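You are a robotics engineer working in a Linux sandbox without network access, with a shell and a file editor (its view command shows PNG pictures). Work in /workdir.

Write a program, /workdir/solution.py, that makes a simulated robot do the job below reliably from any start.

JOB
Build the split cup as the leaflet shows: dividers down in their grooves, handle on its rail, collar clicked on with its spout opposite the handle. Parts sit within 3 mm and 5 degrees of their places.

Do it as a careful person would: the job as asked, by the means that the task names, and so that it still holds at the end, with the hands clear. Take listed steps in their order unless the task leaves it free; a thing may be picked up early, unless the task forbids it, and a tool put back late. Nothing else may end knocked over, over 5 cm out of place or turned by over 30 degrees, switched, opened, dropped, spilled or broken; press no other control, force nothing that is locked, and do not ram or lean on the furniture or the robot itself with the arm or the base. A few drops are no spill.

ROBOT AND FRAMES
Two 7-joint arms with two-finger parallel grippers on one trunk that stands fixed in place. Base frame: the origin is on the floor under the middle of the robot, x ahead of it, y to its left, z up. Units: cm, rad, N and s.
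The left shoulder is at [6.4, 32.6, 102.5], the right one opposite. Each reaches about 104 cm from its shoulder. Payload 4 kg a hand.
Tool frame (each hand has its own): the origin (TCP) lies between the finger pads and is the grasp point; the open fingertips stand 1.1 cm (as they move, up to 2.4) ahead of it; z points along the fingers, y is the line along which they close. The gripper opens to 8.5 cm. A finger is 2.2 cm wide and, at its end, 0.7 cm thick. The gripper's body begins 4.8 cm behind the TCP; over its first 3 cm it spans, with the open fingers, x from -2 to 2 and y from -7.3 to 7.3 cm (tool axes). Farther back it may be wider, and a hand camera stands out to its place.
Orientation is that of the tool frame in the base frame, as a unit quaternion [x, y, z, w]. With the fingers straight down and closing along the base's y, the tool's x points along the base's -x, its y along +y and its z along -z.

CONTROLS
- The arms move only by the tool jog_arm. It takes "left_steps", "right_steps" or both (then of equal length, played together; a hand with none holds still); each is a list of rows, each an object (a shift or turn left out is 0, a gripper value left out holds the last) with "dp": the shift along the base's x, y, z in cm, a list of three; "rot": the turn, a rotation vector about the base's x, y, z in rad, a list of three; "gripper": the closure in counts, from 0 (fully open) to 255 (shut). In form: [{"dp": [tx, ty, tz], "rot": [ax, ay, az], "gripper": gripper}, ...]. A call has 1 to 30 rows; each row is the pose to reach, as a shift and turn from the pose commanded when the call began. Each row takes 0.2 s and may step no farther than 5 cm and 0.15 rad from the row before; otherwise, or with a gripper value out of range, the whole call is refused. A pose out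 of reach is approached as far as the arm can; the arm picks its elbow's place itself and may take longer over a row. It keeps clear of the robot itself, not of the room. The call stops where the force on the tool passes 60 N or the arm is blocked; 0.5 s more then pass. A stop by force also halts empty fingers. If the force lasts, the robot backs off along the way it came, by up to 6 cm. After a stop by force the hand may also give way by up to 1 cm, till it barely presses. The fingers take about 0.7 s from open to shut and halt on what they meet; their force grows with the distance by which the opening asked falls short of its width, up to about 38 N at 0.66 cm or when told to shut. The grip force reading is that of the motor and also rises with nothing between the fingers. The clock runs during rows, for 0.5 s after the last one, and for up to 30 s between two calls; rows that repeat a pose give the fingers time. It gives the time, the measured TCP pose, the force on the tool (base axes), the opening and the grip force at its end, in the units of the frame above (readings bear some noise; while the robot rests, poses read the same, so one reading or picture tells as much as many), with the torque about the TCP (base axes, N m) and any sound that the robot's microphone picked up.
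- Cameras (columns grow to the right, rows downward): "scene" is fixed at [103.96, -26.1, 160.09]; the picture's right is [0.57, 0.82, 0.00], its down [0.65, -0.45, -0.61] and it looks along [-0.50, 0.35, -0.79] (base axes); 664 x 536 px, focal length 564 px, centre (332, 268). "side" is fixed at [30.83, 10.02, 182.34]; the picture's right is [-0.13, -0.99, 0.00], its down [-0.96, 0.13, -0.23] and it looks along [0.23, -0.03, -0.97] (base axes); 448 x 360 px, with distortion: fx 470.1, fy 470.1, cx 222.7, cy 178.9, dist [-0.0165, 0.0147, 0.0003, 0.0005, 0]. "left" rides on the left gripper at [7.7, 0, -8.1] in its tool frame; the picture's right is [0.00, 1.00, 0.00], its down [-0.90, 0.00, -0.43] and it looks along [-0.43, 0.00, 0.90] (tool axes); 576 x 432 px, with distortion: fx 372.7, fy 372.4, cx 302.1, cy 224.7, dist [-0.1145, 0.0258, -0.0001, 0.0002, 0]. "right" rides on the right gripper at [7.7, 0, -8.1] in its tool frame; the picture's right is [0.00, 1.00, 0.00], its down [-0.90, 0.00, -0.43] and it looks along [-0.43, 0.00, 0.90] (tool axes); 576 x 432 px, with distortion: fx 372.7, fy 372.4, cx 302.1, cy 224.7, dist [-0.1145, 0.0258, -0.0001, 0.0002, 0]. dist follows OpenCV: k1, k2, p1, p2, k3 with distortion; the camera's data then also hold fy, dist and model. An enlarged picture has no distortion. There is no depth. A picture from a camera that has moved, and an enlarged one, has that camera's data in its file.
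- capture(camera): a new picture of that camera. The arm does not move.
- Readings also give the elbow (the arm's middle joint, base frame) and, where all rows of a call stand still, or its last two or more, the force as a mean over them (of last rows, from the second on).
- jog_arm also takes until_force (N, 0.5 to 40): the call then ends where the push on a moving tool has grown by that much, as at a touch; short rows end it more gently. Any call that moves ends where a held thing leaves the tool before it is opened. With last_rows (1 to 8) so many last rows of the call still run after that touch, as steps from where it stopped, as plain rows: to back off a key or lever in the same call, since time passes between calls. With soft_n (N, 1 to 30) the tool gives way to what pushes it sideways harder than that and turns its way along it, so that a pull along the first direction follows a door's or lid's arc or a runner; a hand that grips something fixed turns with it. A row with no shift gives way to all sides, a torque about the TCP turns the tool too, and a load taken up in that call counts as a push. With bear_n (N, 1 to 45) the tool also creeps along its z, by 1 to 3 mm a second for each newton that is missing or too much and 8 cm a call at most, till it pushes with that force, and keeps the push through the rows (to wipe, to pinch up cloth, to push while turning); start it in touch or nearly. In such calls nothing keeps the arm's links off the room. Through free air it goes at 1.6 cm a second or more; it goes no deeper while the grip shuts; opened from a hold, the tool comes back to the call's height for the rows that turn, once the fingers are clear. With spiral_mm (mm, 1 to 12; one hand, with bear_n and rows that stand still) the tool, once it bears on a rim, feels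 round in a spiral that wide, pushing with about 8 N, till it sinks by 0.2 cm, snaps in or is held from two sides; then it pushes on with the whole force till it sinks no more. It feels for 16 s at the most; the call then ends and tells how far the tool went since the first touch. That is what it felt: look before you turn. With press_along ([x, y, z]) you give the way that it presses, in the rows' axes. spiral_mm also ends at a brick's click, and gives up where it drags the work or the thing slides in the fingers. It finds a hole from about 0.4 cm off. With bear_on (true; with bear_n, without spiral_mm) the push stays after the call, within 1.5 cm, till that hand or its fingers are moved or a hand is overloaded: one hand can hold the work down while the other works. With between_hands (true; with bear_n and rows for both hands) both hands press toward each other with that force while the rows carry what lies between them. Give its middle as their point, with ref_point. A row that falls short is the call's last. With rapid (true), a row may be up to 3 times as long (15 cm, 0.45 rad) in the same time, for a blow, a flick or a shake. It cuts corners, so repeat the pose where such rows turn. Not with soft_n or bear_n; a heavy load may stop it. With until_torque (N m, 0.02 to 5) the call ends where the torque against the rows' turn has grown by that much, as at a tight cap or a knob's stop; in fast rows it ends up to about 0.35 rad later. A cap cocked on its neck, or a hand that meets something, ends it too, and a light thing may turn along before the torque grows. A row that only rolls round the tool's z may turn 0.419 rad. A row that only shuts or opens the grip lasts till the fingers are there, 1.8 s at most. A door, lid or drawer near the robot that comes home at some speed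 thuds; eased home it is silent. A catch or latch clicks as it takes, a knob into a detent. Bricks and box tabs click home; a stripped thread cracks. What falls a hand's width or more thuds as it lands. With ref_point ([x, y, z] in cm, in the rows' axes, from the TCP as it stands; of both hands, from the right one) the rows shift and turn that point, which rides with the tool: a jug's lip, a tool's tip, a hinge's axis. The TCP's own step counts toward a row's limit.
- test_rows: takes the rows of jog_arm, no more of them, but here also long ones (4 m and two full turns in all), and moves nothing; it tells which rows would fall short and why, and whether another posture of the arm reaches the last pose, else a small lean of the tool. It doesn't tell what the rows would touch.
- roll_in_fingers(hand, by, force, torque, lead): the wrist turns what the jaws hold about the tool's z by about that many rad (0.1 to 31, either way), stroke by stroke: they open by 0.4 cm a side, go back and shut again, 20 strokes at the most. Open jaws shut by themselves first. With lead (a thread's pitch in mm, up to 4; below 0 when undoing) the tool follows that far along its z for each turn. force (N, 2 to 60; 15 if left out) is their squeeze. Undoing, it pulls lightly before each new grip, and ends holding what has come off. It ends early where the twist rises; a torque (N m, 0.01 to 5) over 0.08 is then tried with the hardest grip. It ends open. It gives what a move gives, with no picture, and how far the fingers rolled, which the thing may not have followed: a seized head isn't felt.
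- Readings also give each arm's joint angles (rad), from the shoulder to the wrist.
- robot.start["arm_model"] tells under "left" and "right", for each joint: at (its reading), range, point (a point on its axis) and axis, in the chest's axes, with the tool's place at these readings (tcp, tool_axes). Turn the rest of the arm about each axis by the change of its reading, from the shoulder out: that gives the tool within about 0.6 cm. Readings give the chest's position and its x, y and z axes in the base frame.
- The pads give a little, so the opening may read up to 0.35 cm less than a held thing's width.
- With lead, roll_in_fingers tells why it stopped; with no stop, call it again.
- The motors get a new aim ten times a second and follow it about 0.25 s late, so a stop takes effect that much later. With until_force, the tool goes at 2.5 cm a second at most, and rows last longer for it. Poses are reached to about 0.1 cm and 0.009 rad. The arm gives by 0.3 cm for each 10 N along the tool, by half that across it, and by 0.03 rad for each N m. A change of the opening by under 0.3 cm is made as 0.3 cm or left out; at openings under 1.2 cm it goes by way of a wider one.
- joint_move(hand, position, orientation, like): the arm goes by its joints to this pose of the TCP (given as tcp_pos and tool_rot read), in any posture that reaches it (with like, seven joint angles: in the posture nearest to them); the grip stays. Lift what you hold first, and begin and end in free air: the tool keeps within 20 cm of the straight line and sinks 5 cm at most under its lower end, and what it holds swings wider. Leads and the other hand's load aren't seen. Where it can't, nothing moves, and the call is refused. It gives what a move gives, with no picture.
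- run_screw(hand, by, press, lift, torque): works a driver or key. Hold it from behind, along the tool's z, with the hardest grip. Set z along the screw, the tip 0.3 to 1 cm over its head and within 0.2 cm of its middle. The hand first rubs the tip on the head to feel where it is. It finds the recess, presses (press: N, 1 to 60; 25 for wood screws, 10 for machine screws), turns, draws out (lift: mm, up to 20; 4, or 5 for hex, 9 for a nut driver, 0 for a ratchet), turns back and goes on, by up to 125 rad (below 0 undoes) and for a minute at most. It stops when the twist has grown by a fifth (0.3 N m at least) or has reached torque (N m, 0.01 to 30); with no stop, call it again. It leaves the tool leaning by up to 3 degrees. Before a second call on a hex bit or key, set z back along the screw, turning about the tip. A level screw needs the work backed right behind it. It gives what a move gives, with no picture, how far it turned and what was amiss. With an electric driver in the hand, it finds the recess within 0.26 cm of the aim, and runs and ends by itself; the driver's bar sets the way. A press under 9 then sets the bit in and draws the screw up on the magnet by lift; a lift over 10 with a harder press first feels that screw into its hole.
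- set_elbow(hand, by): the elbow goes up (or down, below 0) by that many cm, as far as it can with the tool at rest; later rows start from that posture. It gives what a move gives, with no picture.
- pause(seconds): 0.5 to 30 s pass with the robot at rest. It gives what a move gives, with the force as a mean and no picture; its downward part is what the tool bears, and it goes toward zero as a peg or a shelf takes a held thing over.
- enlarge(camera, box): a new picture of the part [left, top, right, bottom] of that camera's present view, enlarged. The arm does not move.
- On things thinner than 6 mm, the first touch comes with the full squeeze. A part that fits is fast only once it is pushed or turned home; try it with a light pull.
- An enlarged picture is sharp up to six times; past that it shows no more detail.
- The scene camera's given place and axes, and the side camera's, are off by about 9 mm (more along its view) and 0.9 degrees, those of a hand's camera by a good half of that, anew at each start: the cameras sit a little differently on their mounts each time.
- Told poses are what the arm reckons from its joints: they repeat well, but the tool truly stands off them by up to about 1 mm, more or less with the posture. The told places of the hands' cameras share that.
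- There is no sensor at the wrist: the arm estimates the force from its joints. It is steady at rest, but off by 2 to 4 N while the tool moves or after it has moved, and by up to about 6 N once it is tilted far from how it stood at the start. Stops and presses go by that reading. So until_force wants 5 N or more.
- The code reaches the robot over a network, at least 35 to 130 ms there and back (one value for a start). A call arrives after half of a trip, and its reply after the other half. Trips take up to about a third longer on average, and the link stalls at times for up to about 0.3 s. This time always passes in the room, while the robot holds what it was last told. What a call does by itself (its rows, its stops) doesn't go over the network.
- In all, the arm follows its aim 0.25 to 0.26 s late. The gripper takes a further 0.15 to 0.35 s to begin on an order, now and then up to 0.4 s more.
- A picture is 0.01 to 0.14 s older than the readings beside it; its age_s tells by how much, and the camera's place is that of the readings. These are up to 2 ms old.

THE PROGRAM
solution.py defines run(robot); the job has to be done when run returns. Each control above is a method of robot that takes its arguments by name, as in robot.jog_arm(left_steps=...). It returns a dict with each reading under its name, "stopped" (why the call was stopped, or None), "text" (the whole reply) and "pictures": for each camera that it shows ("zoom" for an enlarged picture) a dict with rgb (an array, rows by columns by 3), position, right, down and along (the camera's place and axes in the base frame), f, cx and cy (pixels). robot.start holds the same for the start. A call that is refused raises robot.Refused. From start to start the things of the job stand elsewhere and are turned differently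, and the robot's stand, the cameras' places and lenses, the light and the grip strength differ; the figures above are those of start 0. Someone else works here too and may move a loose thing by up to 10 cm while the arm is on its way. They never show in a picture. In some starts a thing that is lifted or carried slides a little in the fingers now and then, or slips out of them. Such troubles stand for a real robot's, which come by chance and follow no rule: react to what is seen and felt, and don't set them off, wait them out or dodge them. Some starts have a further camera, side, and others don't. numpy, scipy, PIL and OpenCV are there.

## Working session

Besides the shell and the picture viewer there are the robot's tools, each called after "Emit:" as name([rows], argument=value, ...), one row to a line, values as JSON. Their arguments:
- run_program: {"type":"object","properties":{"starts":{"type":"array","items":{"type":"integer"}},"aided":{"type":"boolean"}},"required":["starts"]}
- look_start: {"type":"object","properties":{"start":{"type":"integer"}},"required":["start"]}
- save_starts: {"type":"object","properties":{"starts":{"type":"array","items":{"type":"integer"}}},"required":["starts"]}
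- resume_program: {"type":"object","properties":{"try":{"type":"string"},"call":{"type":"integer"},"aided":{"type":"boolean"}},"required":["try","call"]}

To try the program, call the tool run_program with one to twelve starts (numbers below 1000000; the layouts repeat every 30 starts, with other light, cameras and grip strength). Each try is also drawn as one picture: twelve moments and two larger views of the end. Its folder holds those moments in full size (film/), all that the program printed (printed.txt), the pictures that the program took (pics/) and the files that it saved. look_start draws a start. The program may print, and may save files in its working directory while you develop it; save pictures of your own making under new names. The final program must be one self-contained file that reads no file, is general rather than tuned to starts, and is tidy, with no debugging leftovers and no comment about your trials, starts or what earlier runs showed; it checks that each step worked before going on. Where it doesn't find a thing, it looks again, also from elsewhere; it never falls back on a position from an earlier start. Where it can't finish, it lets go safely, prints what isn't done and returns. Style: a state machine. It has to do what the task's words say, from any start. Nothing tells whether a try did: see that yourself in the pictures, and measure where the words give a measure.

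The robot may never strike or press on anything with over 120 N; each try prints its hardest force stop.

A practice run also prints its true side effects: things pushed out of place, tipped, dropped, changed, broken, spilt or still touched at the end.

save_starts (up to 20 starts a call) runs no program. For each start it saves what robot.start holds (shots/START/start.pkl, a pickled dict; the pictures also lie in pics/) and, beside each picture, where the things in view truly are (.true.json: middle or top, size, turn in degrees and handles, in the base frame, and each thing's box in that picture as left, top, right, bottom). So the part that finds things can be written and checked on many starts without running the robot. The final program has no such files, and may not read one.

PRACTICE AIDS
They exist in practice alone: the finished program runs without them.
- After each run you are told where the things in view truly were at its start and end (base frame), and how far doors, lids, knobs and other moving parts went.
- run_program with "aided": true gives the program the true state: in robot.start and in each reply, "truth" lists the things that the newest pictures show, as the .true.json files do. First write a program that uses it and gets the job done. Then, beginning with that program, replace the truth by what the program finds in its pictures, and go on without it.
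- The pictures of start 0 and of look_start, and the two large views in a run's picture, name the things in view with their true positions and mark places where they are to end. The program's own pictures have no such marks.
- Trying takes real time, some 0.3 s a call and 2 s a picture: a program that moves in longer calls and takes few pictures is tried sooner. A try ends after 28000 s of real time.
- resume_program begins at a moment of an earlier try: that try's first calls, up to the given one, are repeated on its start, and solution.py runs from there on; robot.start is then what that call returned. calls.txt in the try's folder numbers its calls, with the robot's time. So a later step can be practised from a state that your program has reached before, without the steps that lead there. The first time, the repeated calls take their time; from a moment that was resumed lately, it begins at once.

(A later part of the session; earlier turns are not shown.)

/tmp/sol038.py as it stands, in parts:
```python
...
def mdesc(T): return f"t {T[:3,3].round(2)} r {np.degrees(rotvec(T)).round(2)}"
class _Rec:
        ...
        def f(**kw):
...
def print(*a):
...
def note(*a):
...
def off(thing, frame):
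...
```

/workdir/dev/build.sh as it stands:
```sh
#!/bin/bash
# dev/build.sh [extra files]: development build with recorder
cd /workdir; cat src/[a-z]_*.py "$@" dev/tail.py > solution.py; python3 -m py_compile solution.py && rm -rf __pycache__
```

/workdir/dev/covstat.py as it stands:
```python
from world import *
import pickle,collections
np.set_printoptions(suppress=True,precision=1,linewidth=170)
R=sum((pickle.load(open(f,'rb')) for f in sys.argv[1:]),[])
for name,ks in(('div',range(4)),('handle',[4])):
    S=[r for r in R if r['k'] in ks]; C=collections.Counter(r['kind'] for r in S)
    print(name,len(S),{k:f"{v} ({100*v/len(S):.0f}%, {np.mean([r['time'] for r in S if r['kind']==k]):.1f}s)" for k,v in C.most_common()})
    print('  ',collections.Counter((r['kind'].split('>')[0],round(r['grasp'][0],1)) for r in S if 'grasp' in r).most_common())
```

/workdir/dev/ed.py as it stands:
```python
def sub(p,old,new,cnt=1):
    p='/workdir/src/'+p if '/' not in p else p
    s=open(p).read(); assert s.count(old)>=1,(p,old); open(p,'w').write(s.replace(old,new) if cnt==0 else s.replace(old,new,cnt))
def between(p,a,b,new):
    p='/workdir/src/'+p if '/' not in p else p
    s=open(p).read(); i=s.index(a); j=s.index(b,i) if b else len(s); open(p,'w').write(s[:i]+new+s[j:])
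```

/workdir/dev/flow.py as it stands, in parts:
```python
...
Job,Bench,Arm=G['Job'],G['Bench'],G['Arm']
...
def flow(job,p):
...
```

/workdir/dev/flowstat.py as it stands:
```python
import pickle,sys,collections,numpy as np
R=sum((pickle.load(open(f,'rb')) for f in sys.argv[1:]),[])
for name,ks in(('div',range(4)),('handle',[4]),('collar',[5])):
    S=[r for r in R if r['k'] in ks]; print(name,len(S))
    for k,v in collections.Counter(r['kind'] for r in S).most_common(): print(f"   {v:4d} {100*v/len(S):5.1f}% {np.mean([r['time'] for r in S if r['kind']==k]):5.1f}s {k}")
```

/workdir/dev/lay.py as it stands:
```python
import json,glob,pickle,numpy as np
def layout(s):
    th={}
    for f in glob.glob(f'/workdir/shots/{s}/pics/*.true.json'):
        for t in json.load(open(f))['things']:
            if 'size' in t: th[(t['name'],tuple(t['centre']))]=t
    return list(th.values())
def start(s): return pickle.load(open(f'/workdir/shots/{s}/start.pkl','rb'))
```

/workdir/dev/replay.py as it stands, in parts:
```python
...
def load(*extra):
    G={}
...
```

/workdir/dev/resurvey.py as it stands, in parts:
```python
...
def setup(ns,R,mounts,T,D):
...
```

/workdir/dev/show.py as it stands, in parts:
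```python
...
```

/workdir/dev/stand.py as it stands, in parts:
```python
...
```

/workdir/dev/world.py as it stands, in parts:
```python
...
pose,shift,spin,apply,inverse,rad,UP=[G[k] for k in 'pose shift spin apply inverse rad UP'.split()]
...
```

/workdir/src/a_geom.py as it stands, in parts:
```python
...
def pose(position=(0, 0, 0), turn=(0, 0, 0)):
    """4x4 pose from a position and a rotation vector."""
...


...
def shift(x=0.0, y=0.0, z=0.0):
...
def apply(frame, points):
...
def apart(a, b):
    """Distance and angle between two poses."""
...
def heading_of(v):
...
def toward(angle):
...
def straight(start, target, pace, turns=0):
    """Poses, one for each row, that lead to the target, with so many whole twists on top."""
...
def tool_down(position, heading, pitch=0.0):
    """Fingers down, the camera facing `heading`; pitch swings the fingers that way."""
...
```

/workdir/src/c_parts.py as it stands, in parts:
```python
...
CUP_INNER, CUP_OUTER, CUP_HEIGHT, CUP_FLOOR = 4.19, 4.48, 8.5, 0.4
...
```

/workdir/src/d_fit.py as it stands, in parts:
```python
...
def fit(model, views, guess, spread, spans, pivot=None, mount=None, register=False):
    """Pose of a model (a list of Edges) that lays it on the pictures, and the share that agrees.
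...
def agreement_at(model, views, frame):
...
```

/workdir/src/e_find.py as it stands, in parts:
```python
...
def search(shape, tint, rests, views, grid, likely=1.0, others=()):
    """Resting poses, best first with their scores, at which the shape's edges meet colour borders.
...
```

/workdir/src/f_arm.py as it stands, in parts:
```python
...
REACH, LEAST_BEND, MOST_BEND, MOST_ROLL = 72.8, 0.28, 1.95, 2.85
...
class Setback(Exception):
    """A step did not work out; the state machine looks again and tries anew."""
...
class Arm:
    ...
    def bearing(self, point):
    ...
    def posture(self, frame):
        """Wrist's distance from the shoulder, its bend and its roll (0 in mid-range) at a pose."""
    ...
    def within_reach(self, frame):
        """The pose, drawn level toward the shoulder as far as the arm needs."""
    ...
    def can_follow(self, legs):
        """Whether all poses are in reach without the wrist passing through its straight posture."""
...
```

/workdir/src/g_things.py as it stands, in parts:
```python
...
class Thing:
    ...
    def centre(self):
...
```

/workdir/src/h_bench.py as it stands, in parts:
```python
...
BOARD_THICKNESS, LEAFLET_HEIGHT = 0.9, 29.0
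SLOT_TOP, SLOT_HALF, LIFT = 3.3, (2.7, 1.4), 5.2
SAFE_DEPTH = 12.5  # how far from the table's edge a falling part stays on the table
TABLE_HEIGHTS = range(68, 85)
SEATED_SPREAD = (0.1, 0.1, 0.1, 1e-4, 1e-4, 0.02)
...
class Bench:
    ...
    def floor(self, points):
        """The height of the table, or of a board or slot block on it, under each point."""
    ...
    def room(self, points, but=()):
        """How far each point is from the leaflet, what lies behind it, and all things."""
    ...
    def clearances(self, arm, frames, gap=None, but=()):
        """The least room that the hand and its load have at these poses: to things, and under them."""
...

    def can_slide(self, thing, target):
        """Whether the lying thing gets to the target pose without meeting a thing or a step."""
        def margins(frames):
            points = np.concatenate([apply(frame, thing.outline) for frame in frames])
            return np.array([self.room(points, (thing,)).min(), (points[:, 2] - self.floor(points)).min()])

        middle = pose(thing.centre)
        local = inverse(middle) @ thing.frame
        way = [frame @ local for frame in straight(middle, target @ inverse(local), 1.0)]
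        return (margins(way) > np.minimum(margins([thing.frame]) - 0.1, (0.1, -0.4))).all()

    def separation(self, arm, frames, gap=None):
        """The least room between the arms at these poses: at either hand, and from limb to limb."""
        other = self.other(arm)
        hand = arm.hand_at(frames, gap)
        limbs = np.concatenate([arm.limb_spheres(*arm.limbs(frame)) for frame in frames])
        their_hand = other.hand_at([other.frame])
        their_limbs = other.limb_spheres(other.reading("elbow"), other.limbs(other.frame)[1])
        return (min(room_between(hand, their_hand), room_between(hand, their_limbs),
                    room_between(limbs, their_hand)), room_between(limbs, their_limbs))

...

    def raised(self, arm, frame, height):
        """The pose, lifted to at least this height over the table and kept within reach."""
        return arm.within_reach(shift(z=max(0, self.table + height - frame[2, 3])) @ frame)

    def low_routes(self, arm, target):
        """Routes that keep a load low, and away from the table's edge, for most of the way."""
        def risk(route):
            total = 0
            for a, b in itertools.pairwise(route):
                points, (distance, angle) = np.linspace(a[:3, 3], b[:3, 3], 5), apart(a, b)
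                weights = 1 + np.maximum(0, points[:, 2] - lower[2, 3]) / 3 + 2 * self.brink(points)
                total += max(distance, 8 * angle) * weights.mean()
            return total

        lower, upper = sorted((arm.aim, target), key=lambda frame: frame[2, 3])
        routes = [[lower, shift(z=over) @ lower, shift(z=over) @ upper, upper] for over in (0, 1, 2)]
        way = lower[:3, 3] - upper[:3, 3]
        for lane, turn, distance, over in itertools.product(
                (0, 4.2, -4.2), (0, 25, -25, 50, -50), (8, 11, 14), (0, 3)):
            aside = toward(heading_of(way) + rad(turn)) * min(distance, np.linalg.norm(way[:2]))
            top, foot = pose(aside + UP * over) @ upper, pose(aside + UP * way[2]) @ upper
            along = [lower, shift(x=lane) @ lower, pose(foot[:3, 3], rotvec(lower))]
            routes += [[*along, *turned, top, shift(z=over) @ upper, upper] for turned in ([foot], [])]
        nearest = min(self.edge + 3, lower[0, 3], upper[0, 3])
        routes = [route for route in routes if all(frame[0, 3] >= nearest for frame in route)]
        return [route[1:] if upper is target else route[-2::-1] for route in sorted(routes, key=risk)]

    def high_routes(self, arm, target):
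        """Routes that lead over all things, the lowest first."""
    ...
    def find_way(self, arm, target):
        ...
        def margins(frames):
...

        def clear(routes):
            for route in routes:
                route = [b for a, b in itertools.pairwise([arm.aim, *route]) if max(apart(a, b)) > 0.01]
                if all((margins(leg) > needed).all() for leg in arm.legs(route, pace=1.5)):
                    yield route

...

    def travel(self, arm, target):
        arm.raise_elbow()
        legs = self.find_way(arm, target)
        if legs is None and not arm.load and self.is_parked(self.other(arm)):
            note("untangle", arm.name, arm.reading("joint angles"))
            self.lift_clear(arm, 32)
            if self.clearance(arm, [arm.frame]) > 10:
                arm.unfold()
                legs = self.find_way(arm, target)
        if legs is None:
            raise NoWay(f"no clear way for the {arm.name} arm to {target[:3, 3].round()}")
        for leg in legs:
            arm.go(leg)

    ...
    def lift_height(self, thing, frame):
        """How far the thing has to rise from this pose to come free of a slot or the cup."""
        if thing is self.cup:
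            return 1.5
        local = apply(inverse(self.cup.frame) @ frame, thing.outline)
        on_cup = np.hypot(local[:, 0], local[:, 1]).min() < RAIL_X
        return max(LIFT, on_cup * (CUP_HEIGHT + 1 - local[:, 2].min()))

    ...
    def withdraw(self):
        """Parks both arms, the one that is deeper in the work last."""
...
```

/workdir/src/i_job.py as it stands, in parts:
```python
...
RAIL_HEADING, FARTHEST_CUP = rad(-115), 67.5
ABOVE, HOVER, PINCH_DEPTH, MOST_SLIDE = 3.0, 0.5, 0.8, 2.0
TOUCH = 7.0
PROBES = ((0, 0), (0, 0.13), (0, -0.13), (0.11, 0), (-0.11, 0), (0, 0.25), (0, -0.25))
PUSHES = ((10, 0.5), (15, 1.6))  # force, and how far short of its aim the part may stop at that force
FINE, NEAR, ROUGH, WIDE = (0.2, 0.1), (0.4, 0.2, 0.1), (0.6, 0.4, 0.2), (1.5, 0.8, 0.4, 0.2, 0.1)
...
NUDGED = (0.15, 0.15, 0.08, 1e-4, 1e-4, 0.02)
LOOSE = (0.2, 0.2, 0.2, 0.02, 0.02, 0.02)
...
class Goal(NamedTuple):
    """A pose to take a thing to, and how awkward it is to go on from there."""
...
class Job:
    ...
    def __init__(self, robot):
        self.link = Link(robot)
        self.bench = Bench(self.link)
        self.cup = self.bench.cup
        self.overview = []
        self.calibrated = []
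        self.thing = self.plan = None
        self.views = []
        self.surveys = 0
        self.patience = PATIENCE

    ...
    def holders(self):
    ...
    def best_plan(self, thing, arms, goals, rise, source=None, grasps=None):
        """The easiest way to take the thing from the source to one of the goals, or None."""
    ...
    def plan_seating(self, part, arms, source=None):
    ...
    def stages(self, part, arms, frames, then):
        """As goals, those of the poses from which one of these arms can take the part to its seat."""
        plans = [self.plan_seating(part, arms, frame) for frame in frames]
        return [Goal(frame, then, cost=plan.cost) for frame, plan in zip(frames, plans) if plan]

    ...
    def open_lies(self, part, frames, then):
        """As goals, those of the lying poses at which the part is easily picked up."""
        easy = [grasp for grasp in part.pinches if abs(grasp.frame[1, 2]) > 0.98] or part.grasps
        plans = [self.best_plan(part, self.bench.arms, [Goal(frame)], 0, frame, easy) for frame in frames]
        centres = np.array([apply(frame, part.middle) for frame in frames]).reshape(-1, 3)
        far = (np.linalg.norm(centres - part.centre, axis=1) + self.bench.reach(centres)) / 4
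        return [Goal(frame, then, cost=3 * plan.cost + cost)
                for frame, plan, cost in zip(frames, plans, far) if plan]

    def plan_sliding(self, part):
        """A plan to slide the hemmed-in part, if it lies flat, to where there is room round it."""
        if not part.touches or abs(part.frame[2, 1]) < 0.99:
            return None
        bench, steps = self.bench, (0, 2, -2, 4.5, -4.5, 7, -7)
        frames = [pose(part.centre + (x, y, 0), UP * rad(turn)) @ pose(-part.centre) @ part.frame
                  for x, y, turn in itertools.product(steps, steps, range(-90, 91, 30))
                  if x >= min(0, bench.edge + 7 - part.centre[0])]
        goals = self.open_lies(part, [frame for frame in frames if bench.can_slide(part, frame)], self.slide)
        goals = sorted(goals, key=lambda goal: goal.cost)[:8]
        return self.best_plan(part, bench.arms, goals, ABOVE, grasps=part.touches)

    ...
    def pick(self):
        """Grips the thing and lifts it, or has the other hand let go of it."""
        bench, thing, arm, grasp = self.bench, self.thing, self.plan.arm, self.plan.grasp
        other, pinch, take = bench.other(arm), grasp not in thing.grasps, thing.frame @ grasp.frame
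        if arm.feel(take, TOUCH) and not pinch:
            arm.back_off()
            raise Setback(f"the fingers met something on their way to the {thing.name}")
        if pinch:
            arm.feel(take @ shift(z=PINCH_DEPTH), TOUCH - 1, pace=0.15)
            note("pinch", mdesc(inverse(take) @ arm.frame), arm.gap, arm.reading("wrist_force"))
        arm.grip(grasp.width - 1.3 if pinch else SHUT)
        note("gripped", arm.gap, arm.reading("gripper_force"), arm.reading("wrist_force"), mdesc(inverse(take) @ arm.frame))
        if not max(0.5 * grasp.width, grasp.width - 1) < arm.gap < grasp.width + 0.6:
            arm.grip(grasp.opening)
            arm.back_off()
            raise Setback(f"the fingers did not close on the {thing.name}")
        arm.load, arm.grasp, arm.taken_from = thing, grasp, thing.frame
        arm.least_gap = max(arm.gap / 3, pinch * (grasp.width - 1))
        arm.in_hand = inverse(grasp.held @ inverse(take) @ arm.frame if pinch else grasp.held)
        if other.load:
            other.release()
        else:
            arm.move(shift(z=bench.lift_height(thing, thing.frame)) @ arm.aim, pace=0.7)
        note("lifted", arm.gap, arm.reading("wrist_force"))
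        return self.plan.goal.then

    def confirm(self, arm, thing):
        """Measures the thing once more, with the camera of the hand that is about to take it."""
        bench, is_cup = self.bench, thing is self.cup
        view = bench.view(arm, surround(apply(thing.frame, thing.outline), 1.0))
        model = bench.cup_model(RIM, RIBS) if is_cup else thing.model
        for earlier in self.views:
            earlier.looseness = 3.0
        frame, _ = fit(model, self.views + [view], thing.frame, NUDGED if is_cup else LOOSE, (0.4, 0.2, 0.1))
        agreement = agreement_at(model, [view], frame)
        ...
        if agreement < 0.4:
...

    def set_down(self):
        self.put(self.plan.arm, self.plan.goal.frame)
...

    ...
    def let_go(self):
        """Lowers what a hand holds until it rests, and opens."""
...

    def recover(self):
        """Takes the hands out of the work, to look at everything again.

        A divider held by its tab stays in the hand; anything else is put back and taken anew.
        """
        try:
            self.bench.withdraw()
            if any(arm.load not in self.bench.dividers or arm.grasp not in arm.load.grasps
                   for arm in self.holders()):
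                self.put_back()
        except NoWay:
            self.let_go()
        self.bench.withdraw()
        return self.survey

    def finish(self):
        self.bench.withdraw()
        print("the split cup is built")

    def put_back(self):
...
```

View /tmp/m.png

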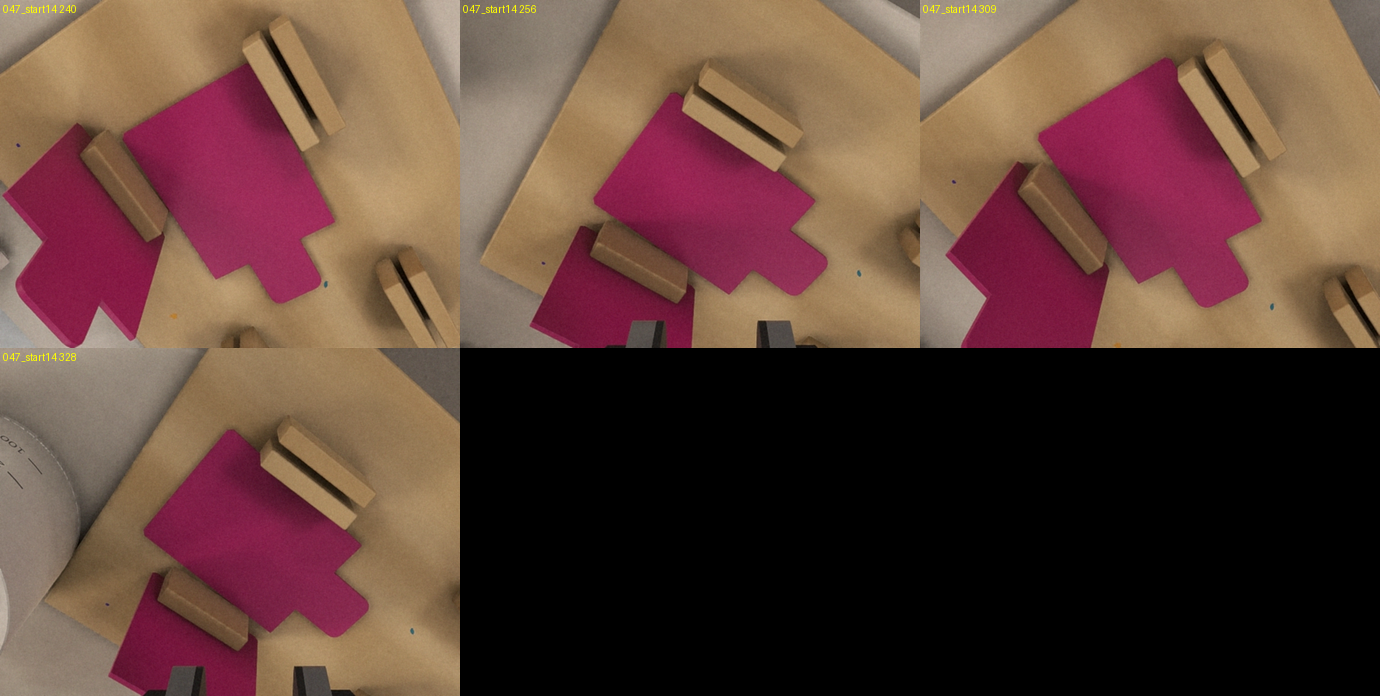

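```bash
cd /workdir/dev && python3 - <<'E'
from ed import *
# sliding only on the bare table
sub('i_job.py','''        """A plan to slide the hemmed-in part, if it lies flat, to where there is room round it."""
        if not part.touches or abs(part.frame[2, 1]) < 0.99:
            return None
        bench, steps = self.bench, (0, 2, -2, 4.5, -4.5, 7, -7)
''','''        """A plan to slide the hemmed-in part into the open; not on a board, which would go along."""
        bench, steps = self.bench, (0, 2, -2, 4.5, -4.5, 7, -7)
        if not part.touches or abs(part.frame[2, 1]) < 0.99 or bench.floor(part.centre[None]) > bench.table:
            return None
''')
# more lift out of the cup, release of a divider that has slid
sub('h_bench.py',"on_cup * (CUP_HEIGHT + 1 - local[:, 2].min())","on_cup * (CUP_HEIGHT + ABOVE - local[:, 2].min())")
sub('h_bench.py',"SLOT_TOP, SLOT_HALF, LIFT = 3.3, (2.7, 1.4), 5.2","SLOT_TOP, SLOT_HALF, LIFT, ABOVE = 3.3, (2.7, 1.4), 5.2, 3.0")
sub('i_job.py',"ABOVE, HOVER, PINCH_DEPTH, MOST_SLIDE = 3.0, 0.5, 0.8, 2.0","HOVER, PINCH_DEPTH, MOST_SLIDE = 0.5, 0.8, 2.0")
sub('i_job.py',"(15, 1.6))","(15, 2.7))")
# confirm
between('i_job.py',"        frame, _ = fit(model, self.views + [view]","    def set_down",'''        for views, spans, enough in ((self.views + [view], NEAR, 0.4), ([view], WIDE[1:], 0.7)):
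            frame, _ = fit(model, views, thing.frame, NUDGED if is_cup else LOOSE, spans)
            note("before grasp", round(agreement_at(model, [view], frame), 2), mdesc(inverse(thing.frame) @ frame), off(thing, frame))
            if agreement_at(model, [view], frame) > enough:
                thing.frame = frame
                return
        raise Setback(f"the {thing.name} has been moved")

''')
E
(timeout 570 python3 cover.py /tmp/ph/c0.pkl 9 /tmp/ph/b0.pkl & timeout 570 python3 cover.py /tmp/ph/c1.pkl 9 /tmp/ph/b1.pkl; wait); python3 covstat.py /tmp/ph/c?.pkl; cat covdraw.py | head -40
```

```text
div 397 {'hand_over': '187 (47%, 0.9s)', 'align': '143 (36%, 0.0s)', 'slide>hand_over': '38 (10%, 5.2s)', 'set_down>hand_over': '19 (5%, 4.3s)', 'NONE': '10 (3%, 2.2s)'}
   [(('hand_over', 6.2), 89), (('align', 0.2), 75), (('hand_over', 8.0), 68), (('align', 2.6), 68), (('slide', 2.0), 38), (('hand_over', 0.2), 18), (('set_down', 7.9), 17), (('hand_over', 7.7), 9), (('hand_over', 6.0), 3), (('set_down', 2.6), 1), (('set_down', 8.0), 1)]
handle 89 {'set_down>align': '51 (57%, 0.7s)', 'align': '19 (21%, 0.0s)', 'set_down>set_down>align': '17 (19%, 4.8s)', 'set_down>set_down>set_down': '1 (1%, 9.6s)', 'NONE': '1 (1%, 4.2s)'}
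   [(('set_down', 4.2), 43), (('align', 1.6), 19), (('set_down', 4.9), 16), (('set_down', 1.6), 5), (('set_down', 2.1), 3), (('set_down', 0.9), 2)]
"""python3 dev/covdraw.py KIND_REGEX div|handle FILES: draws rest poses."""
from cover import *
from show import show
import cv2,re,itertools
from scipy.spatial import ConvexHull
COL={'teal':(30,150,170),'pink':(200,40,110),'purple':(90,50,180),'grey':(100,105,115),'white':(235,235,225)}
def render(job,part,az=200,el=45,size=300,scale=9,extra=()):
    b=job.bench; d=np.array([math.cos(rad(az))*math.cos(rad(el)),math.sin(rad(az))*math.cos(rad(el)),math.sin(rad(el))]); u=G['unit'](np.cross(UP,d)); v=np.cross(u,d); M=np.stack([u,v,d]); c=part.centre
    box=lambda *a:np.array(list(itertools.product(*a)),float)
    S=[(box((b.edge,b.edge+23.4),(-70,70),(74,76)),(190,190,180))]+[(apply(f,box((-12,12),(-9,9),(0,.9))),(190,150,90)) for f in job.boards]+[(apply(f,box((-2.2,2.2),(-1.1,1.1),(0,2.4))),(170,130,70)) for f in b.slots]
    for t in [b.cup]+b.parts: S+=[(apply(t.frame,s),(255,200,0) if t is part else COL[t.tint]) for s in t.shape.solids]
    im=np.full((size,size,3),40,np.uint8); Z=np.full((size,size),-1e9); yy,xx=(np.indices((size,size))-size/2)/scale
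    for s,col in S+list(extra):
        q=(s-c)@M.T; h=ConvexHull(q)
        for tri,e in zip(h.simplices,h.equations):
            if e[2]>0.02:
                m=np.zeros((size,size),np.uint8); cv2.fillConvexPoly(m,(q[tri,:2]*scale+size/2).round().astype(np.int32),1); m=m>0
                z=np.clip(-(e[0]*xx[m]+e[1]*yy[m]+e[3])/e[2],q[tri,2].min(),q[tri,2].max()); k=z>Z[m]; m[m]=k; Z[m]=z[k]; im[m]=np.array(col)*(0.6+0.4*np.dot(e[:3],(-0.4,-0.6,0.69)))
    return im
if __name__=='__main__':
    R=[r for f in sys.argv[3:] for r in pickle.load(open(f,'rb')) if re.search(sys.argv[1],r['kind']) and (r['k']==4)==(sys.argv[2]=='handle')][:20]; ims=[];lab=[]
    for i,r in enumerate(R):
        job,p=setup(r); ims.append(render(job,p,az=150 if p.centre[1]>job.cup.centre[1] else 230)); lab.append(f"{i} L{r['n']} k{r['k']} {(p.centre-(job.bench.edge,0,76)).round(1)} t{math.degrees(math.acos(np.clip(p.frame[2,2],-1,1))):.0f}")
    show(ims,cols=5,labels=lab)
```

```bash
cd /workdir/dev && python3 - <<'E'
from ed import *
between('h_bench.py',"    def raised(self","    def low_routes",'''    def raised(self, arm, frame, height):
        """The pose, lifted to this height over the table; righted and drawn in as the arm needs."""
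        high = arm.within_reach(shift(z=max(0, self.table + height - frame[2, 3])) @ frame)
        easy = tool_down(high[:3, 3] - 12 * toward(arm.bearing(high[:3, 3])), heading_of(-high[:3, 0]))
        return next((step for step in [high] + straight(high, easy, 1.0)
                     if arm.posture(step)[1] < MOST_BEND), high)

''')
between('h_bench.py',"        def clear(routes):","    def travel",'''        def clear(routes, needed):
            for route in routes:
                route = [b for a, b in itertools.pairwise([arm.aim, *route]) if max(apart(a, b)) > 0.01]
                if all((margins(leg) > needed).all() for leg in arm.legs(route, pace=1.5)):
                    yield route

        at_ends = np.minimum(margins([arm.frame]), np.maximum(margins([target]), (0, 0, 0.7))) - 0.2
        for needed in np.minimum(at_ends, BERTHS):
            low = itertools.islice(clear(self.low_routes(arm, target) if arm.load else [[target]], needed), 12)
            for route in itertools.chain(low, clear(self.high_routes(arm, target), needed)):
                legs = arm.legs(route, pace=2.0 if arm.load else 4.0)
                if arm.can_follow(legs):
                    note("route", arm.load and [(f[:3, 3] - (self.edge, 0, self.table)).round(1).tolist() for f in [arm.aim] + route])
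                    return legs
        return None

''')
sub('h_bench.py',"TABLE_HEIGHTS =","BERTHS = ((2, 2.5, 3), (0.3, 0.5, 0.8))  # from things, table and other arm: ample, and barely enough\nTABLE_HEIGHTS =")
E
cp /tmp/ph/f0.pkl /tmp/ph/g0.pkl; cp /tmp/ph/f1.pkl /tmp/ph/g1.pkl
(ONLY='way' timeout 570 python3 flow.py /tmp/ph/h0.pkl 1 0 /tmp/ph/g0.pkl & ONLY='way' timeout 570 python3 flow.py /tmp/ph/h1.pkl 1 0 /tmp/ph/g1.pkl; wait); python3 flowstat.py /tmp/ph/h?.pkl
```

```text
div 6
      2  33.3%  20.3s hand_over>FAIL hand_over: no clear way for the arm to 
      2  33.3%   2.1s hand_over>align
      1  16.7%   1.8s FAIL approach: joint_move was refused: no way
      1  16.7%   7.8s align>FAIL align: no clear way for the arm to 
handle 0
collar 0
```

```bash
cd /workdir/dev && cat > flowwhy.py <<'E'
from flow import *
np.set_printoptions(suppress=True,precision=2,linewidth=190)
_fw=Bench.find_way
def fw(b,a,t):
    r=_fw(b,a,t)
    if r is None:
        m=lambda fr: np.array([*b.clearances(a,fr),b.separation(a,fr)[0]])
        print('NOWAY',a.name,bool(a.load),'edge',b.edge,a.aim[:3,3],a.aim[:3,2],np.array(a.posture(a.aim)),m([a.aim]),'->',t[:3,3],t[:3,2],np.array(a.posture(t)),m([t]))
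        for r in (b.low_routes(a,t)[:3] if a.load else [])+list(b.high_routes(a,t)):
            legs=a.legs(r,1.5); P=np.array([a.posture(f) for l in legs for f in l])
            print('    ',len(r),np.min([m(l) for l in legs],0),np.argmin([m(l) for l in legs],0),P.min(0),P.max(0))
        return None
    return r
Bench.find_way=fw
for r in [r for f in sys.argv[2:] for r in pickle.load(open(f,'rb')) if re.search(sys.argv[1],r['kind'])]:
    job,p=setup(r); print('==',r['n'],r['k'],G['desc'](p.frame)); print(flow(job,p))
E
python3 flowwhy.py way /tmp/ph/h?.pkl
```

```text
== 2 0 [67.44 35.18 76.9 ] yaw -90.0 tilt 17.3
NOWAY left False edge 54.1 [67.86 33.31 98.05] [ 0.02  0.03 -1.  ] [66.54  1.45  2.07] [10.02 17.61 62.82] -> [64.35 35.18 85.2 ] [ 0.8   0.   -0.61] [33.52  0.71 -0.02] [ 2.34  5.16 64.29]
     3 [ 2.34  5.16 62.82] [2 2 0] [33.52  0.02 -1.85] [66.54  1.45  2.07]
     5 [ 2.34  5.16 62.82] [4 4 0] [33.52  0.11 -3.11] [67.03  1.48  2.09]
     3 [ 2.34  5.16 62.83] [2 2 0] [33.52  0.03 -2.23] [68.21  1.57  2.08]
     5 [ 2.34  5.16 62.83] [4 4 0] [33.52  0.1  -3.11] [68.69  1.61  2.09]
     3 [ 2.34  5.16 62.73] [2 2 0] [33.52  0.05 -2.69] [71.09  1.79  2.08]
     5 [ 2.34  5.16 62.73] [4 4 0] [33.52  0.05 -3.11] [71.55  1.84  2.09]
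     5 [ 2.34  5.16 60.98] [4 4 2] [33.52  0.11 -3.13] [68.21  1.57  2.11]
     5 [ 2.34  5.16 58.41] [4 4 2] [33.52  0.04 -3.13] [68.21  1.57  2.11]
['FAIL approach: joint_move was refused: no way']
== 4 2 [60.04 31.88 79.91] yaw -82.5 tilt 90.0
NOWAY left True edge 49.1 [61.97 31.05 89.38] [-0.03  0.24 -0.97] [59.82  1.21 -0.4 ] [ 1.49  5.17 57.53] -> [63.62 36.15 84.26] [ 0.3  -0.64 -0.71] [53.17  1.02  2.24] [ 0.27 -0.27 68.68]
     3 [-0.1  -0.27 57.53] [1 1 0] [52.78  0.84 -0.4 ] [59.82  1.21  2.24]
     3 [-0.1  -0.27 57.56] [1 2 0] [52.93  0.86 -0.39] [60.11  1.23  2.24]
     6 [ 0.2  -2.41 57.53] [2 3 0] [53.13  0.83 -0.4 ] [60.79  1.21  2.24]
     3 [ 0.05 -0.27 57.57] [1 2 0] [53.17  0.97 -0.39] [60.61  1.27  2.24]
     5 [-0.08 -0.27 57.57] [1 4 0] [53.17  1.02 -0.39] [60.84  1.27  2.24]
     3 [ 0.27 -0.27 57.57] [2 2 0] [53.17  1.02 -0.39] [62.02  1.37  2.24]
     5 [ 0.27 -0.27 57.57] [4 4 0] [53.17  1.02 -0.39] [62.3   1.37  2.24]
     3 [ 0.27 -0.27 57.57] [2 2 0] [53.17  1.02 -0.39] [64.54  1.54  2.24]
     5 [ 0.27 -0.27 57.57] [4 4 0] [53.17  1.02 -0.39] [64.89  1.54  2.24]
     3 [ 0.27 -0.27 57.57] [2 2 0] [53.17  1.02 -0.39] [67.5   1.72  2.24]
     5 [ 0.27 -0.27 57.57] [4 4 0] [53.17  1.02 -0.39] [67.92  1.72  2.24]
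     5 [ 0.27 -0.27 57.57] [4 4 0] [53.17  1.02 -0.39] [64.54  1.54  2.24]
     5 [ 0.27 -0.27 57.57] [4 4 0] [48.31  1.02 -0.39] [64.54  1.54  2.24]
['hand_over', 'FAIL hand_over: no clear way for the arm to ']
== 8 1 [64.18 15.94 77.62] yaw -137.2 tilt 87.0
NOWAY right True edge 54.1 [56.26 23.33 84.67] [ 0.67 -0.29 -0.69] [72.31  1.45 -0.89] [0.98 4.87 3.91] -> [62.02  9.97 98.4 ] [ 0.64 -0.3  -0.71] [66.45  1.28  1.63] [ 1.66 11.5  12.21]
     5 [-0.14  3.8   4.24] [2 0 0] [66.45  1.28 -1.07] [74.14  1.62  1.63]
     6 [-0.1  -3.52  4.24] [2 2 0] [66.45  1.28 -1.13] [77.02  1.62  1.63]
     6 [-1.04 -2.75  4.24] [2 2 0] [66.45  1.28 -1.07] [74.14  1.62  1.63]
     3 [ 0.76  6.6  -1.07] [0 0 0] [66.45  1.28 -0.97] [72.3   1.52  1.63]
     5 [ 0.76  6.6  -1.07] [0 0 0] [66.45  1.28 -1.14] [72.3   1.74  1.63]
     3 [ 0.71  6.55 -1.58] [0 0 0] [66.45  1.28 -1.01] [72.3   1.56  1.63]
     5 [ 0.71  6.55 -1.58] [0 0 0] [66.45  1.28 -1.14] [72.3   1.74  1.63]
     3 [ 0.65  6.57 -1.26] [0 0 0] [66.45  1.28 -1.07] [72.3   1.62  1.63]
     5 [ 0.65  6.57 -1.26] [0 0 0] [66.45  1.28 -1.15] [72.3   1.79  1.63]
     3 [ 0.59  6.59 -0.89] [0 0 0] [66.45  1.28 -1.14] [72.3   1.68  1.63]
     5 [ 0.59  6.59 -0.89] [0 0 0] [66.45  1.28 -1.17] [72.33  1.89  1.63]
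     5 [ 0.65  6.57 -1.26] [0 0 0] [66.45  1.28 -1.23] [72.3   1.65  1.63]
     5 [ 0.65  6.57 -1.26] [0 0 0] [55.82  1.28 -1.23] [72.3   1.62  1.63]
['align', 'FAIL align: no clear way for the arm to ']
== 10 3 [59.71  6.16 78.95] yaw 10.2 tilt 90.2
NOWAY left True edge 44.1 [61.87  9.6  87.13] [-0.4  -0.58 -0.71] [68.81  1.68  1.22] [ 3.17  4.28 56.05] -> [60.   13.99 84.88] [-0.11 -0.23 -0.97] [59.9   1.12 -1.21] [ 3.96 -0.65 55.38]
     3 [ 1.49 -0.65 55.02] [1 1 1] [59.9   1.12 -1.21] [68.81  1.68  1.22]
     6 [ 1.76 -0.65 55.33] [3 3 3] [59.9   1.12 -1.21] [68.81  1.68  1.34]
     6 [ 1.76 -0.65 55.33] [3 3 3] [59.9   1.12 -1.21] [68.81  1.68  1.34]
     3 [ 3.77 -0.65 51.83] [0 2 1] [59.9   1.12 -1.26] [69.45  1.76  1.2 ]
     5 [ 3.77 -0.65 45.89] [0 4 1] [59.9   1.12 -1.48] [69.45  1.76  1.2 ]
     3 [ 3.89 -0.65 50.3 ] [0 2 1] [59.9   1.12 -1.29] [70.22  1.83  1.2 ]
     5 [ 3.89 -0.65 45.5 ] [0 4 1] [59.9   1.12 -1.48] [70.22  1.83  1.2 ]
     3 [ 3.96 -0.65 48.47] [2 2 1] [59.9   1.12 -1.33] [70.7  1.9  1.2]
     5 [ 3.96 -0.65 45.21] [4 4 1] [59.9   1.12 -1.48] [70.7  1.9  1.2]
     3 [ 3.96 -0.65 47.25] [2 2 1] [59.9   1.12 -1.38] [70.29  1.94  1.2 ]
     5 [ 3.96 -0.65 44.06] [4 4 1] [59.9   1.12 -1.48] [70.29  1.94  1.2 ]
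     5 [ 3.96 -0.65 45.39] [4 4 1] [58.46  1.12 -1.51] [70.7  1.9  1.2]
     5 [ 3.96 -0.65 46.29] [4 4 1] [49.42  1.12 -1.51] [70.7  1.9  1.2]
['hand_over', 'FAIL hand_over: no clear way for the arm to ']
```

```bash
cd /workdir && grep -n "coarse\|table " runs/047_start22/notes.txt | sed -n 1,32p | cut -c1-170; python3 dev/stand.py 047_start22; sed -n 175,200p runs/047_start22/notes.txt | cut -c1-200
```

```text
15:[28] coarse teal divider 0.68 [63.17 33.67 76.45] yaw -89.2 tilt 0.0 0.85 <off [ 0.17 -0.03 -0.45] -0.2 true tilt 0>
16:[28] coarse teal divider 0.63 [71.59 45.59 76.35] yaw -89.7 tilt 0.0 0.79 <off [ 0.29  0.19 -0.55] -0.7 true tilt 0>
17:[28] coarse pink divider 0.67 [71.78 33.86 76.3 ] yaw -90.5 tilt 0.0 0.79 <off [ 0.28  0.06 -0.6 ] -1.5 true tilt 0>
18:[28] coarse pink divider 0.59 [63.02 45.4  76.25] yaw -89.6 tilt 0.0 0.77 <off [ 0.22  0.1  -0.65] -0.6 true tilt 0>
19:[28] coarse handle 0.64 [71.02  0.91 76.29] yaw 35.6 tilt 0.0 0.7 <off [ 0.22 -0.16 -0.61] 0.6 true tilt 0>
20:[28] coarse collar 0.67 [59.94 -6.1  75.57] yaw 98.3 tilt 0.0 0.54 <off [ 0.5  -0.44 -1.31] 2.3 true tilt 0>
21:[28] table 75.0 edge 54.43800588702289 foot 77.83800588702289
40:[52] coarse teal divider 0.71 [63.07 33.73 76.57] yaw -89.2 tilt 0.0 0.83 <off [ 0.07  0.03 -0.33] -0.2 true tilt 0>
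41:[52] coarse teal divider 0.64 [71.31 45.55 76.62] yaw -90.3 tilt 0.0 0.8 <off [ 0.01  0.15 -0.28] -1.3 true tilt 0>
42:[52] coarse pink divider 0.7 [71.71 33.92 76.36] yaw -90.5 tilt 0.0 0.79 <off [ 0.21  0.12 -0.54] -1.5 true tilt 0>
43:[52] coarse pink divider 0.57 [62.9  45.48 76.34] yaw 90.4 tilt 0.0 0.76 <off [ 0.1   0.18 -0.56] -0.6 true tilt 0>
44:[52] coarse handle 0.66 [70.83  0.91 76.6 ] yaw 35.6 tilt 0.0 0.73 <off [ 0.04 -0.15 -0.3 ] 0.6 true tilt 0>
45:[52] coarse collar 0.7 [59.51 -6.05 76.17] yaw 100.0 tilt 0.0 0.53 <off [ 0.04 -0.4  -0.71] 4.0 true tilt 0>
46:[52] table 75.8797705504602 edge 54.15806079201823 foot 78.35806079201824
169:[227] coarse pink divider 0.7 [71.46 33.83 76.62] yaw -91.1 tilt 0.0 0.8 <off [ 0.06  0.03 -0.28] -2.1 true tilt 0>
170:[227] coarse pink divider 0.54 [65.74 36.56 76.76] yaw 170.0 tilt 90.0 0.77 <off [ 0.06 -0.02 -0.24] 3.0 true tilt 90>
171:[227] coarse handle 0.68 [70.86  0.94 76.68] yaw 35.3 tilt 0.0 0.89 <off [ 0.07 -0.13 -0.22] 0.3 true tilt 0>
172:[227] coarse collar 0.72 [59.66 -5.67 76.54] yaw 96.1 tilt 0.0 0.69 <off [ 0.25 -0.01 -0.34] 0.1 true tilt 0>
173:[227] table 76.089823087587 edge 54.15806079201823 foot 78.48222822656395
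184:[239] coarse pink divider 0.7 [71.46 33.83 76.62] yaw -91.1 tilt 0.0 0.8 <off [ 0.06  0.03 -0.28] -2.1 true tilt 0>
185:[239] coarse pink divider 0.54 [65.74 36.56 76.76] yaw 170.0 tilt 90.0 0.77 <off [ 0.06 -0.02 -0.24] 3.0 true tilt 90>
186:[239] coarse handle 0.68 [70.86  0.94 76.68] yaw 35.3 tilt 0.0 0.89 <off [ 0.07 -0.13 -0.22] 0.3 true tilt 0>
187:[239] coarse collar 0.72 [59.66 -5.67 76.54] yaw 96.1 tilt 0.0 0.69 <off [ 0.25 -0.01 -0.34] 0.1 true tilt 0>
188:[239] table 76.089823087587 edge 54.15806079201823 foot 78.48222822656395
243:[324] coarse pink divider 0.68 [71.72 33.88 76.3 ] yaw -90.2 tilt 0.0 0.82 <off [ 0.32  0.28 -0.6 ] -1.2 true tilt 0>
244:[324] coarse pink divider 0.57 [63.2  33.84 79.32] yaw 179.9 tilt 90.4 0.87 <off [ 0.01  0.14 -0.12] -0.1 true tilt 90>
245:[324] coarse handle 0.68 [71.1   0.93 76.36] yaw 35.3 tilt 0.0 0.9 <off [ 0.31 -0.14 -0.54] 0.3 true tilt 0>
246:[324] coarse collar 0.74 [59.56 -5.77 76.59] yaw 95.7 tilt 0.0 0.73 <off [ 0.16 -0.1  -0.29] -0.3 true tilt 0>
247:[324] table 76.089823087587 edge 54.15806079201823 foot 78.48222822656395
258:[338] coarse pink divider 0.68 [71.72 33.88 76.3 ] yaw -90.2 tilt 0.0 0.82 <off [ 0.32  0.28 -0.6 ] -1.2 true tilt 0>
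259:[338] coarse pink divider 0.57 [63.2  33.84 79.32] yaw 179.9 tilt 90.4 0.87 <off [ 0.01  0.14 -0.12] -0.1 true tilt 90>
260:[338] coarse handle 0.68 [71.1   0.93 76.36] yaw 35.3 tilt 0.0 0.9 <off [ 0.31 -0.14 -0.54] 0.3 true tilt 0>
[228] route None
[229] route None
[231] route None
[234] route None
[237] route None
[239] loose pink divider 0.53 [77.43  3.97 81.7 ] yaw -73.4 tilt 58.7 <off [  1.86 -31.62   2.25] 15.6 true tilt 0>
[239] inspect 1.0 [65.49 13.42 75.82] yaw -114.9 tilt 0.0
[239] mount left t [ 0.44  0.22 -0.27] r [ 0.27 -0.42 -0.13] - [65.49 13.42 75.82] yaw -114.7 tilt 0.0 <off [-0.05  0.   -0.13] 0.3 true tilt 0>
[239] check pink divider 0.0 t [0. 0. 0.] r [ 0.  0. -0.] <off [ -3.55 -21.46  -0.68] -25.7 true tilt 0>
[239] coarse pink divider 0.7 [71.46 33.83 76.62] yaw -91.1 tilt 0.0 0.8 <off [ 0.06  0.03 -0.28] -2.1 true tilt 0>
[239] coarse pink divider 0.54 [65.74 36.56 76.76] yaw 170.0 tilt 90.0 0.77 <off [ 0.06 -0.02 -0.24] 3.0 true tilt 90>
[239] coarse handle 0.68 [70.86  0.94 76.68] yaw 35.3 tilt 0.0 0.89 <off [ 0.07 -0.13 -0.22] 0.3 true tilt 0>
[239] coarse collar 0.72 [59.66 -5.67 76.54] yaw 96.1 tilt 0.0 0.69 <off [ 0.25 -0.01 -0.34] 0.1 true tilt 0>
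[239] table 76.089823087587 edge 54.15806079201823 foot 78.48222822656395
[239] STATE choose pink divider t 319.8
[239] STATE locate pink divider t 319.8
[240] route None
[243] route None
[245] loose pink divider 0.91 [65.35 36.62 76.84] yaw 166.8 tilt 90.6 <off [-0.05 -0.02 -0.21] -0.2 true tilt 90>
[245] STATE approach pink divider t 344.5
[245] plan left 28.29 grasp t [-0.    1.99  3.8 ] r [ 76.58  76.58 -64.26] 6.2 goal [63.16 33.7  77.1 ] yaw 180.0 tilt 90.0 set_down
[247] route None
[251] before grasp 1.0 t [ 0.   -0.02 -0.07] r [-0.26  0.17 -0.29] <off [-0.08 -0.08 -0.2 ] 0.0 true tilt 90>
[252] STATE pick pink divider t 357.6
[254] pinch t [ 0.01 -0.05  0.27] r [ 0.19 -0.19  0.08] 7.16 [ 0.3 -0.4  3. ]
[255] gripped 6.21 41.5 [1.5 0.9 5.7] t [ 0.02 -0.08 -0.06] r [0.23 0.14 0.01]
```

```bash
cd /workdir/dev && python3 - <<'E'
from ed import *
between('h_bench.py',"    def can_slide(","    def separation",'''    def leeway(self, thing, frames):
        """The least room that a thing has at these poses: to other things, and under it."""
        points = np.concatenate([apply(frame, thing.outline) for frame in frames])
        return np.array([self.room(points, (thing,)).min(), (points[:, 2] - self.floor(points)).min()])

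    def with_room(self, thing, frames):
        """Those of the poses at which the thing is clear of all else."""
        return [frame for frame in frames if (self.leeway(thing, [frame]) > (0.5, -0.15)).all()]

    def can_slide(self, thing, target):
        """Whether the lying thing gets to the target pose without meeting a thing or a step."""
        middle = pose(thing.centre)
        local = inverse(middle) @ thing.frame
        way = [frame @ local for frame in straight(middle, target @ inverse(local), 1.0)]
        needed = np.minimum(self.leeway(thing, [thing.frame]) - 0.1, (0.1, -0.4))
        return (self.leeway(thing, way) > needed).all()

''')
sub('i_job.py','''        plans = [self.plan_seating(part, arms, frame) for frame in frames]
''','''        frames = self.bench.with_room(part, frames)
        plans = [self.plan_seating(part, arms, frame) for frame in frames]
''')
sub('i_job.py','''        plans = [self.best_plan(part, self.bench.arms, [Goal(frame)], 0, frame, easy) for frame in frames]
''','''        frames = self.bench.with_room(part, frames)
        plans = [self.best_plan(part, self.bench.arms, [Goal(frame)], 0, frame, easy) for frame in frames]
''')
between('i_job.py',"    def recover(self):","    def finish",'''    def recover(self):
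        """Takes the hands out of the work, to look at everything again.

        A divider held by its tab stays in the hand, but only twice; all else is put back and taken anew.
        """
        self.times_kept += 1
        try:
            self.bench.withdraw()
            if self.times_kept > 2 or not all(arm.load in self.bench.dividers and arm.grasp in arm.load.grasps
                                              for arm in self.holders()):
                self.put_back()
        except NoWay:
            self.let_go()
        self.bench.withdraw()
        return self.survey

''')
sub('i_job.py',"        self.surveys = 0\n","        self.surveys = self.times_kept = 0\n")
sub('i_job.py',"        arm.load, arm.grasp, arm.taken_from = thing, grasp, thing.frame\n","        arm.load, arm.grasp, arm.taken_from, self.times_kept = thing, grasp, thing.frame, 0\n")
E
(timeout 575 python3 flow.py /tmp/ph/f0.pkl 16 3 /tmp/ph/b0.pkl & timeout 575 python3 flow.py /tmp/ph/f1.pkl 16 3 /tmp/ph/b1.pkl; wait); python3 flowstat.py /tmp/ph/f?.pkl
```

```text
div 158
     75  47.5%   7.8s hand_over>align
     53  33.5%   1.9s align
     11   7.0%  12.2s slide>hand_over>align
      9   5.7%   3.9s FAIL locate: the divider cannot be taken as it lies
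      9   5.7%  16.7s set_down>hand_over>align
      1   0.6%   1.3s FAIL approach: joint_move was refused: no way
handle 32
     14  43.8%   2.3s set_down>align
     11  34.4%   7.1s set_down>set_down>align
      6  18.8%   0.4s align
      1   3.1%   2.2s FAIL approach: joint_move was refused: no way
collar 0
```

```bash
cd /workdir/dev && python3 covdraw.py 'cannot|NONE' div /tmp/ph/f?.pkl /tmp/ph/c?.pkl
```

```text
(no output)
```

View /tmp/m.png

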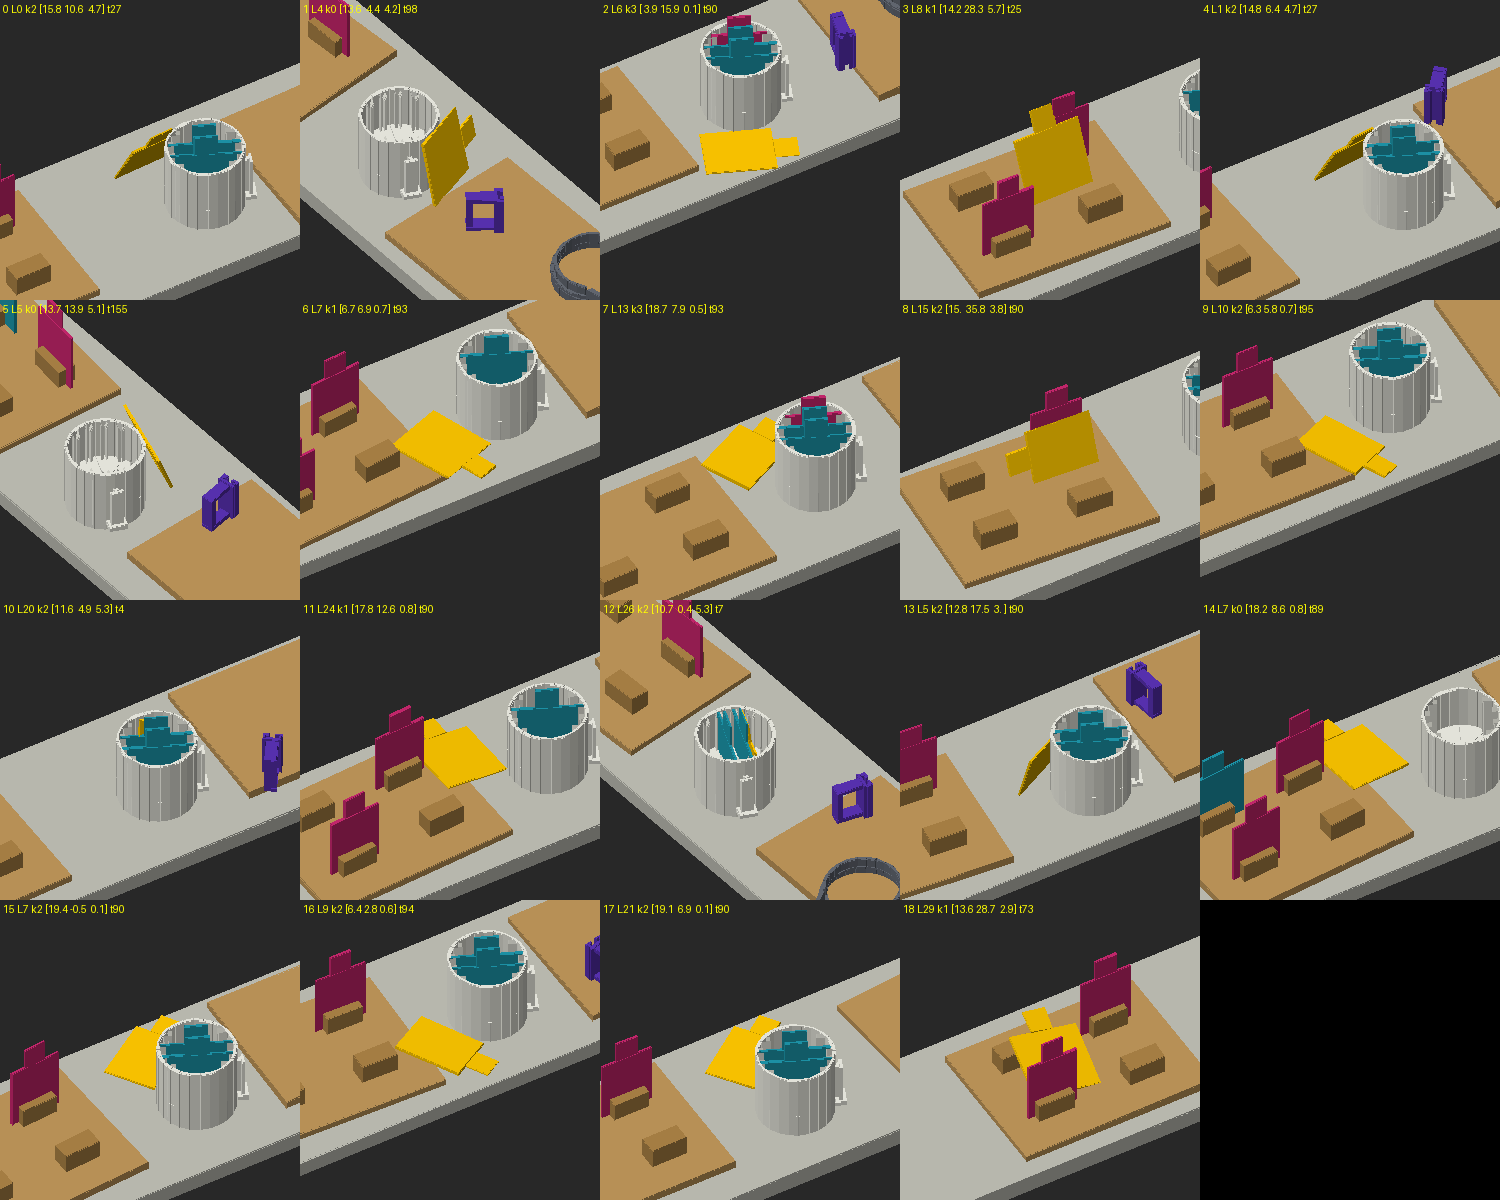

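```bash
cd /workdir/dev && (python3 world.py $(seq 0 14) > /tmp/w0.txt & python3 world.py $(seq 15 29) > /tmp/w1.txt; wait); cat /tmp/w0.txt /tmp/w1.txt | grep -c "NONE\|NOWAY\|NOPRESS"; cat /tmp/w0.txt /tmp/w1.txt | grep "NONE\|NOWAY\|NOPRESS"; cd .. && rm -rf bak/src_o && cp -r src bak/src_o && dev/build.sh dev/inject_div.py
```

```text
3
12 edge 54 cup +10.0 y 0 1.0| l1.8 w2.6 n20 x13| l1.8 w2.6 n25 x12| l2.6 w2.6 n26 x15| l0.9 w0.2 n17 x12| NONE| r0.7 w0.9 n30 x17|
18 edge 44 cup +11.0 y -1 0.5| l0.1 w0.2 n20 x13| l0.3 w0.2 n24 x12| l0.4 w0.2 n23 x14| l0.5 w0.2 n16 x13| r1.0 w1.6 n37 x11| NONE|
19 edge 49 cup +8.0 y 2 0.2| l0.1 w0.2 n18 x11| l0.3 w0.2 n17 x12| l0.4 w0.2 n25 x13| l0.5 w0.2 n22 x14| NONE| r1.0 w0.9 n32 x11|
```

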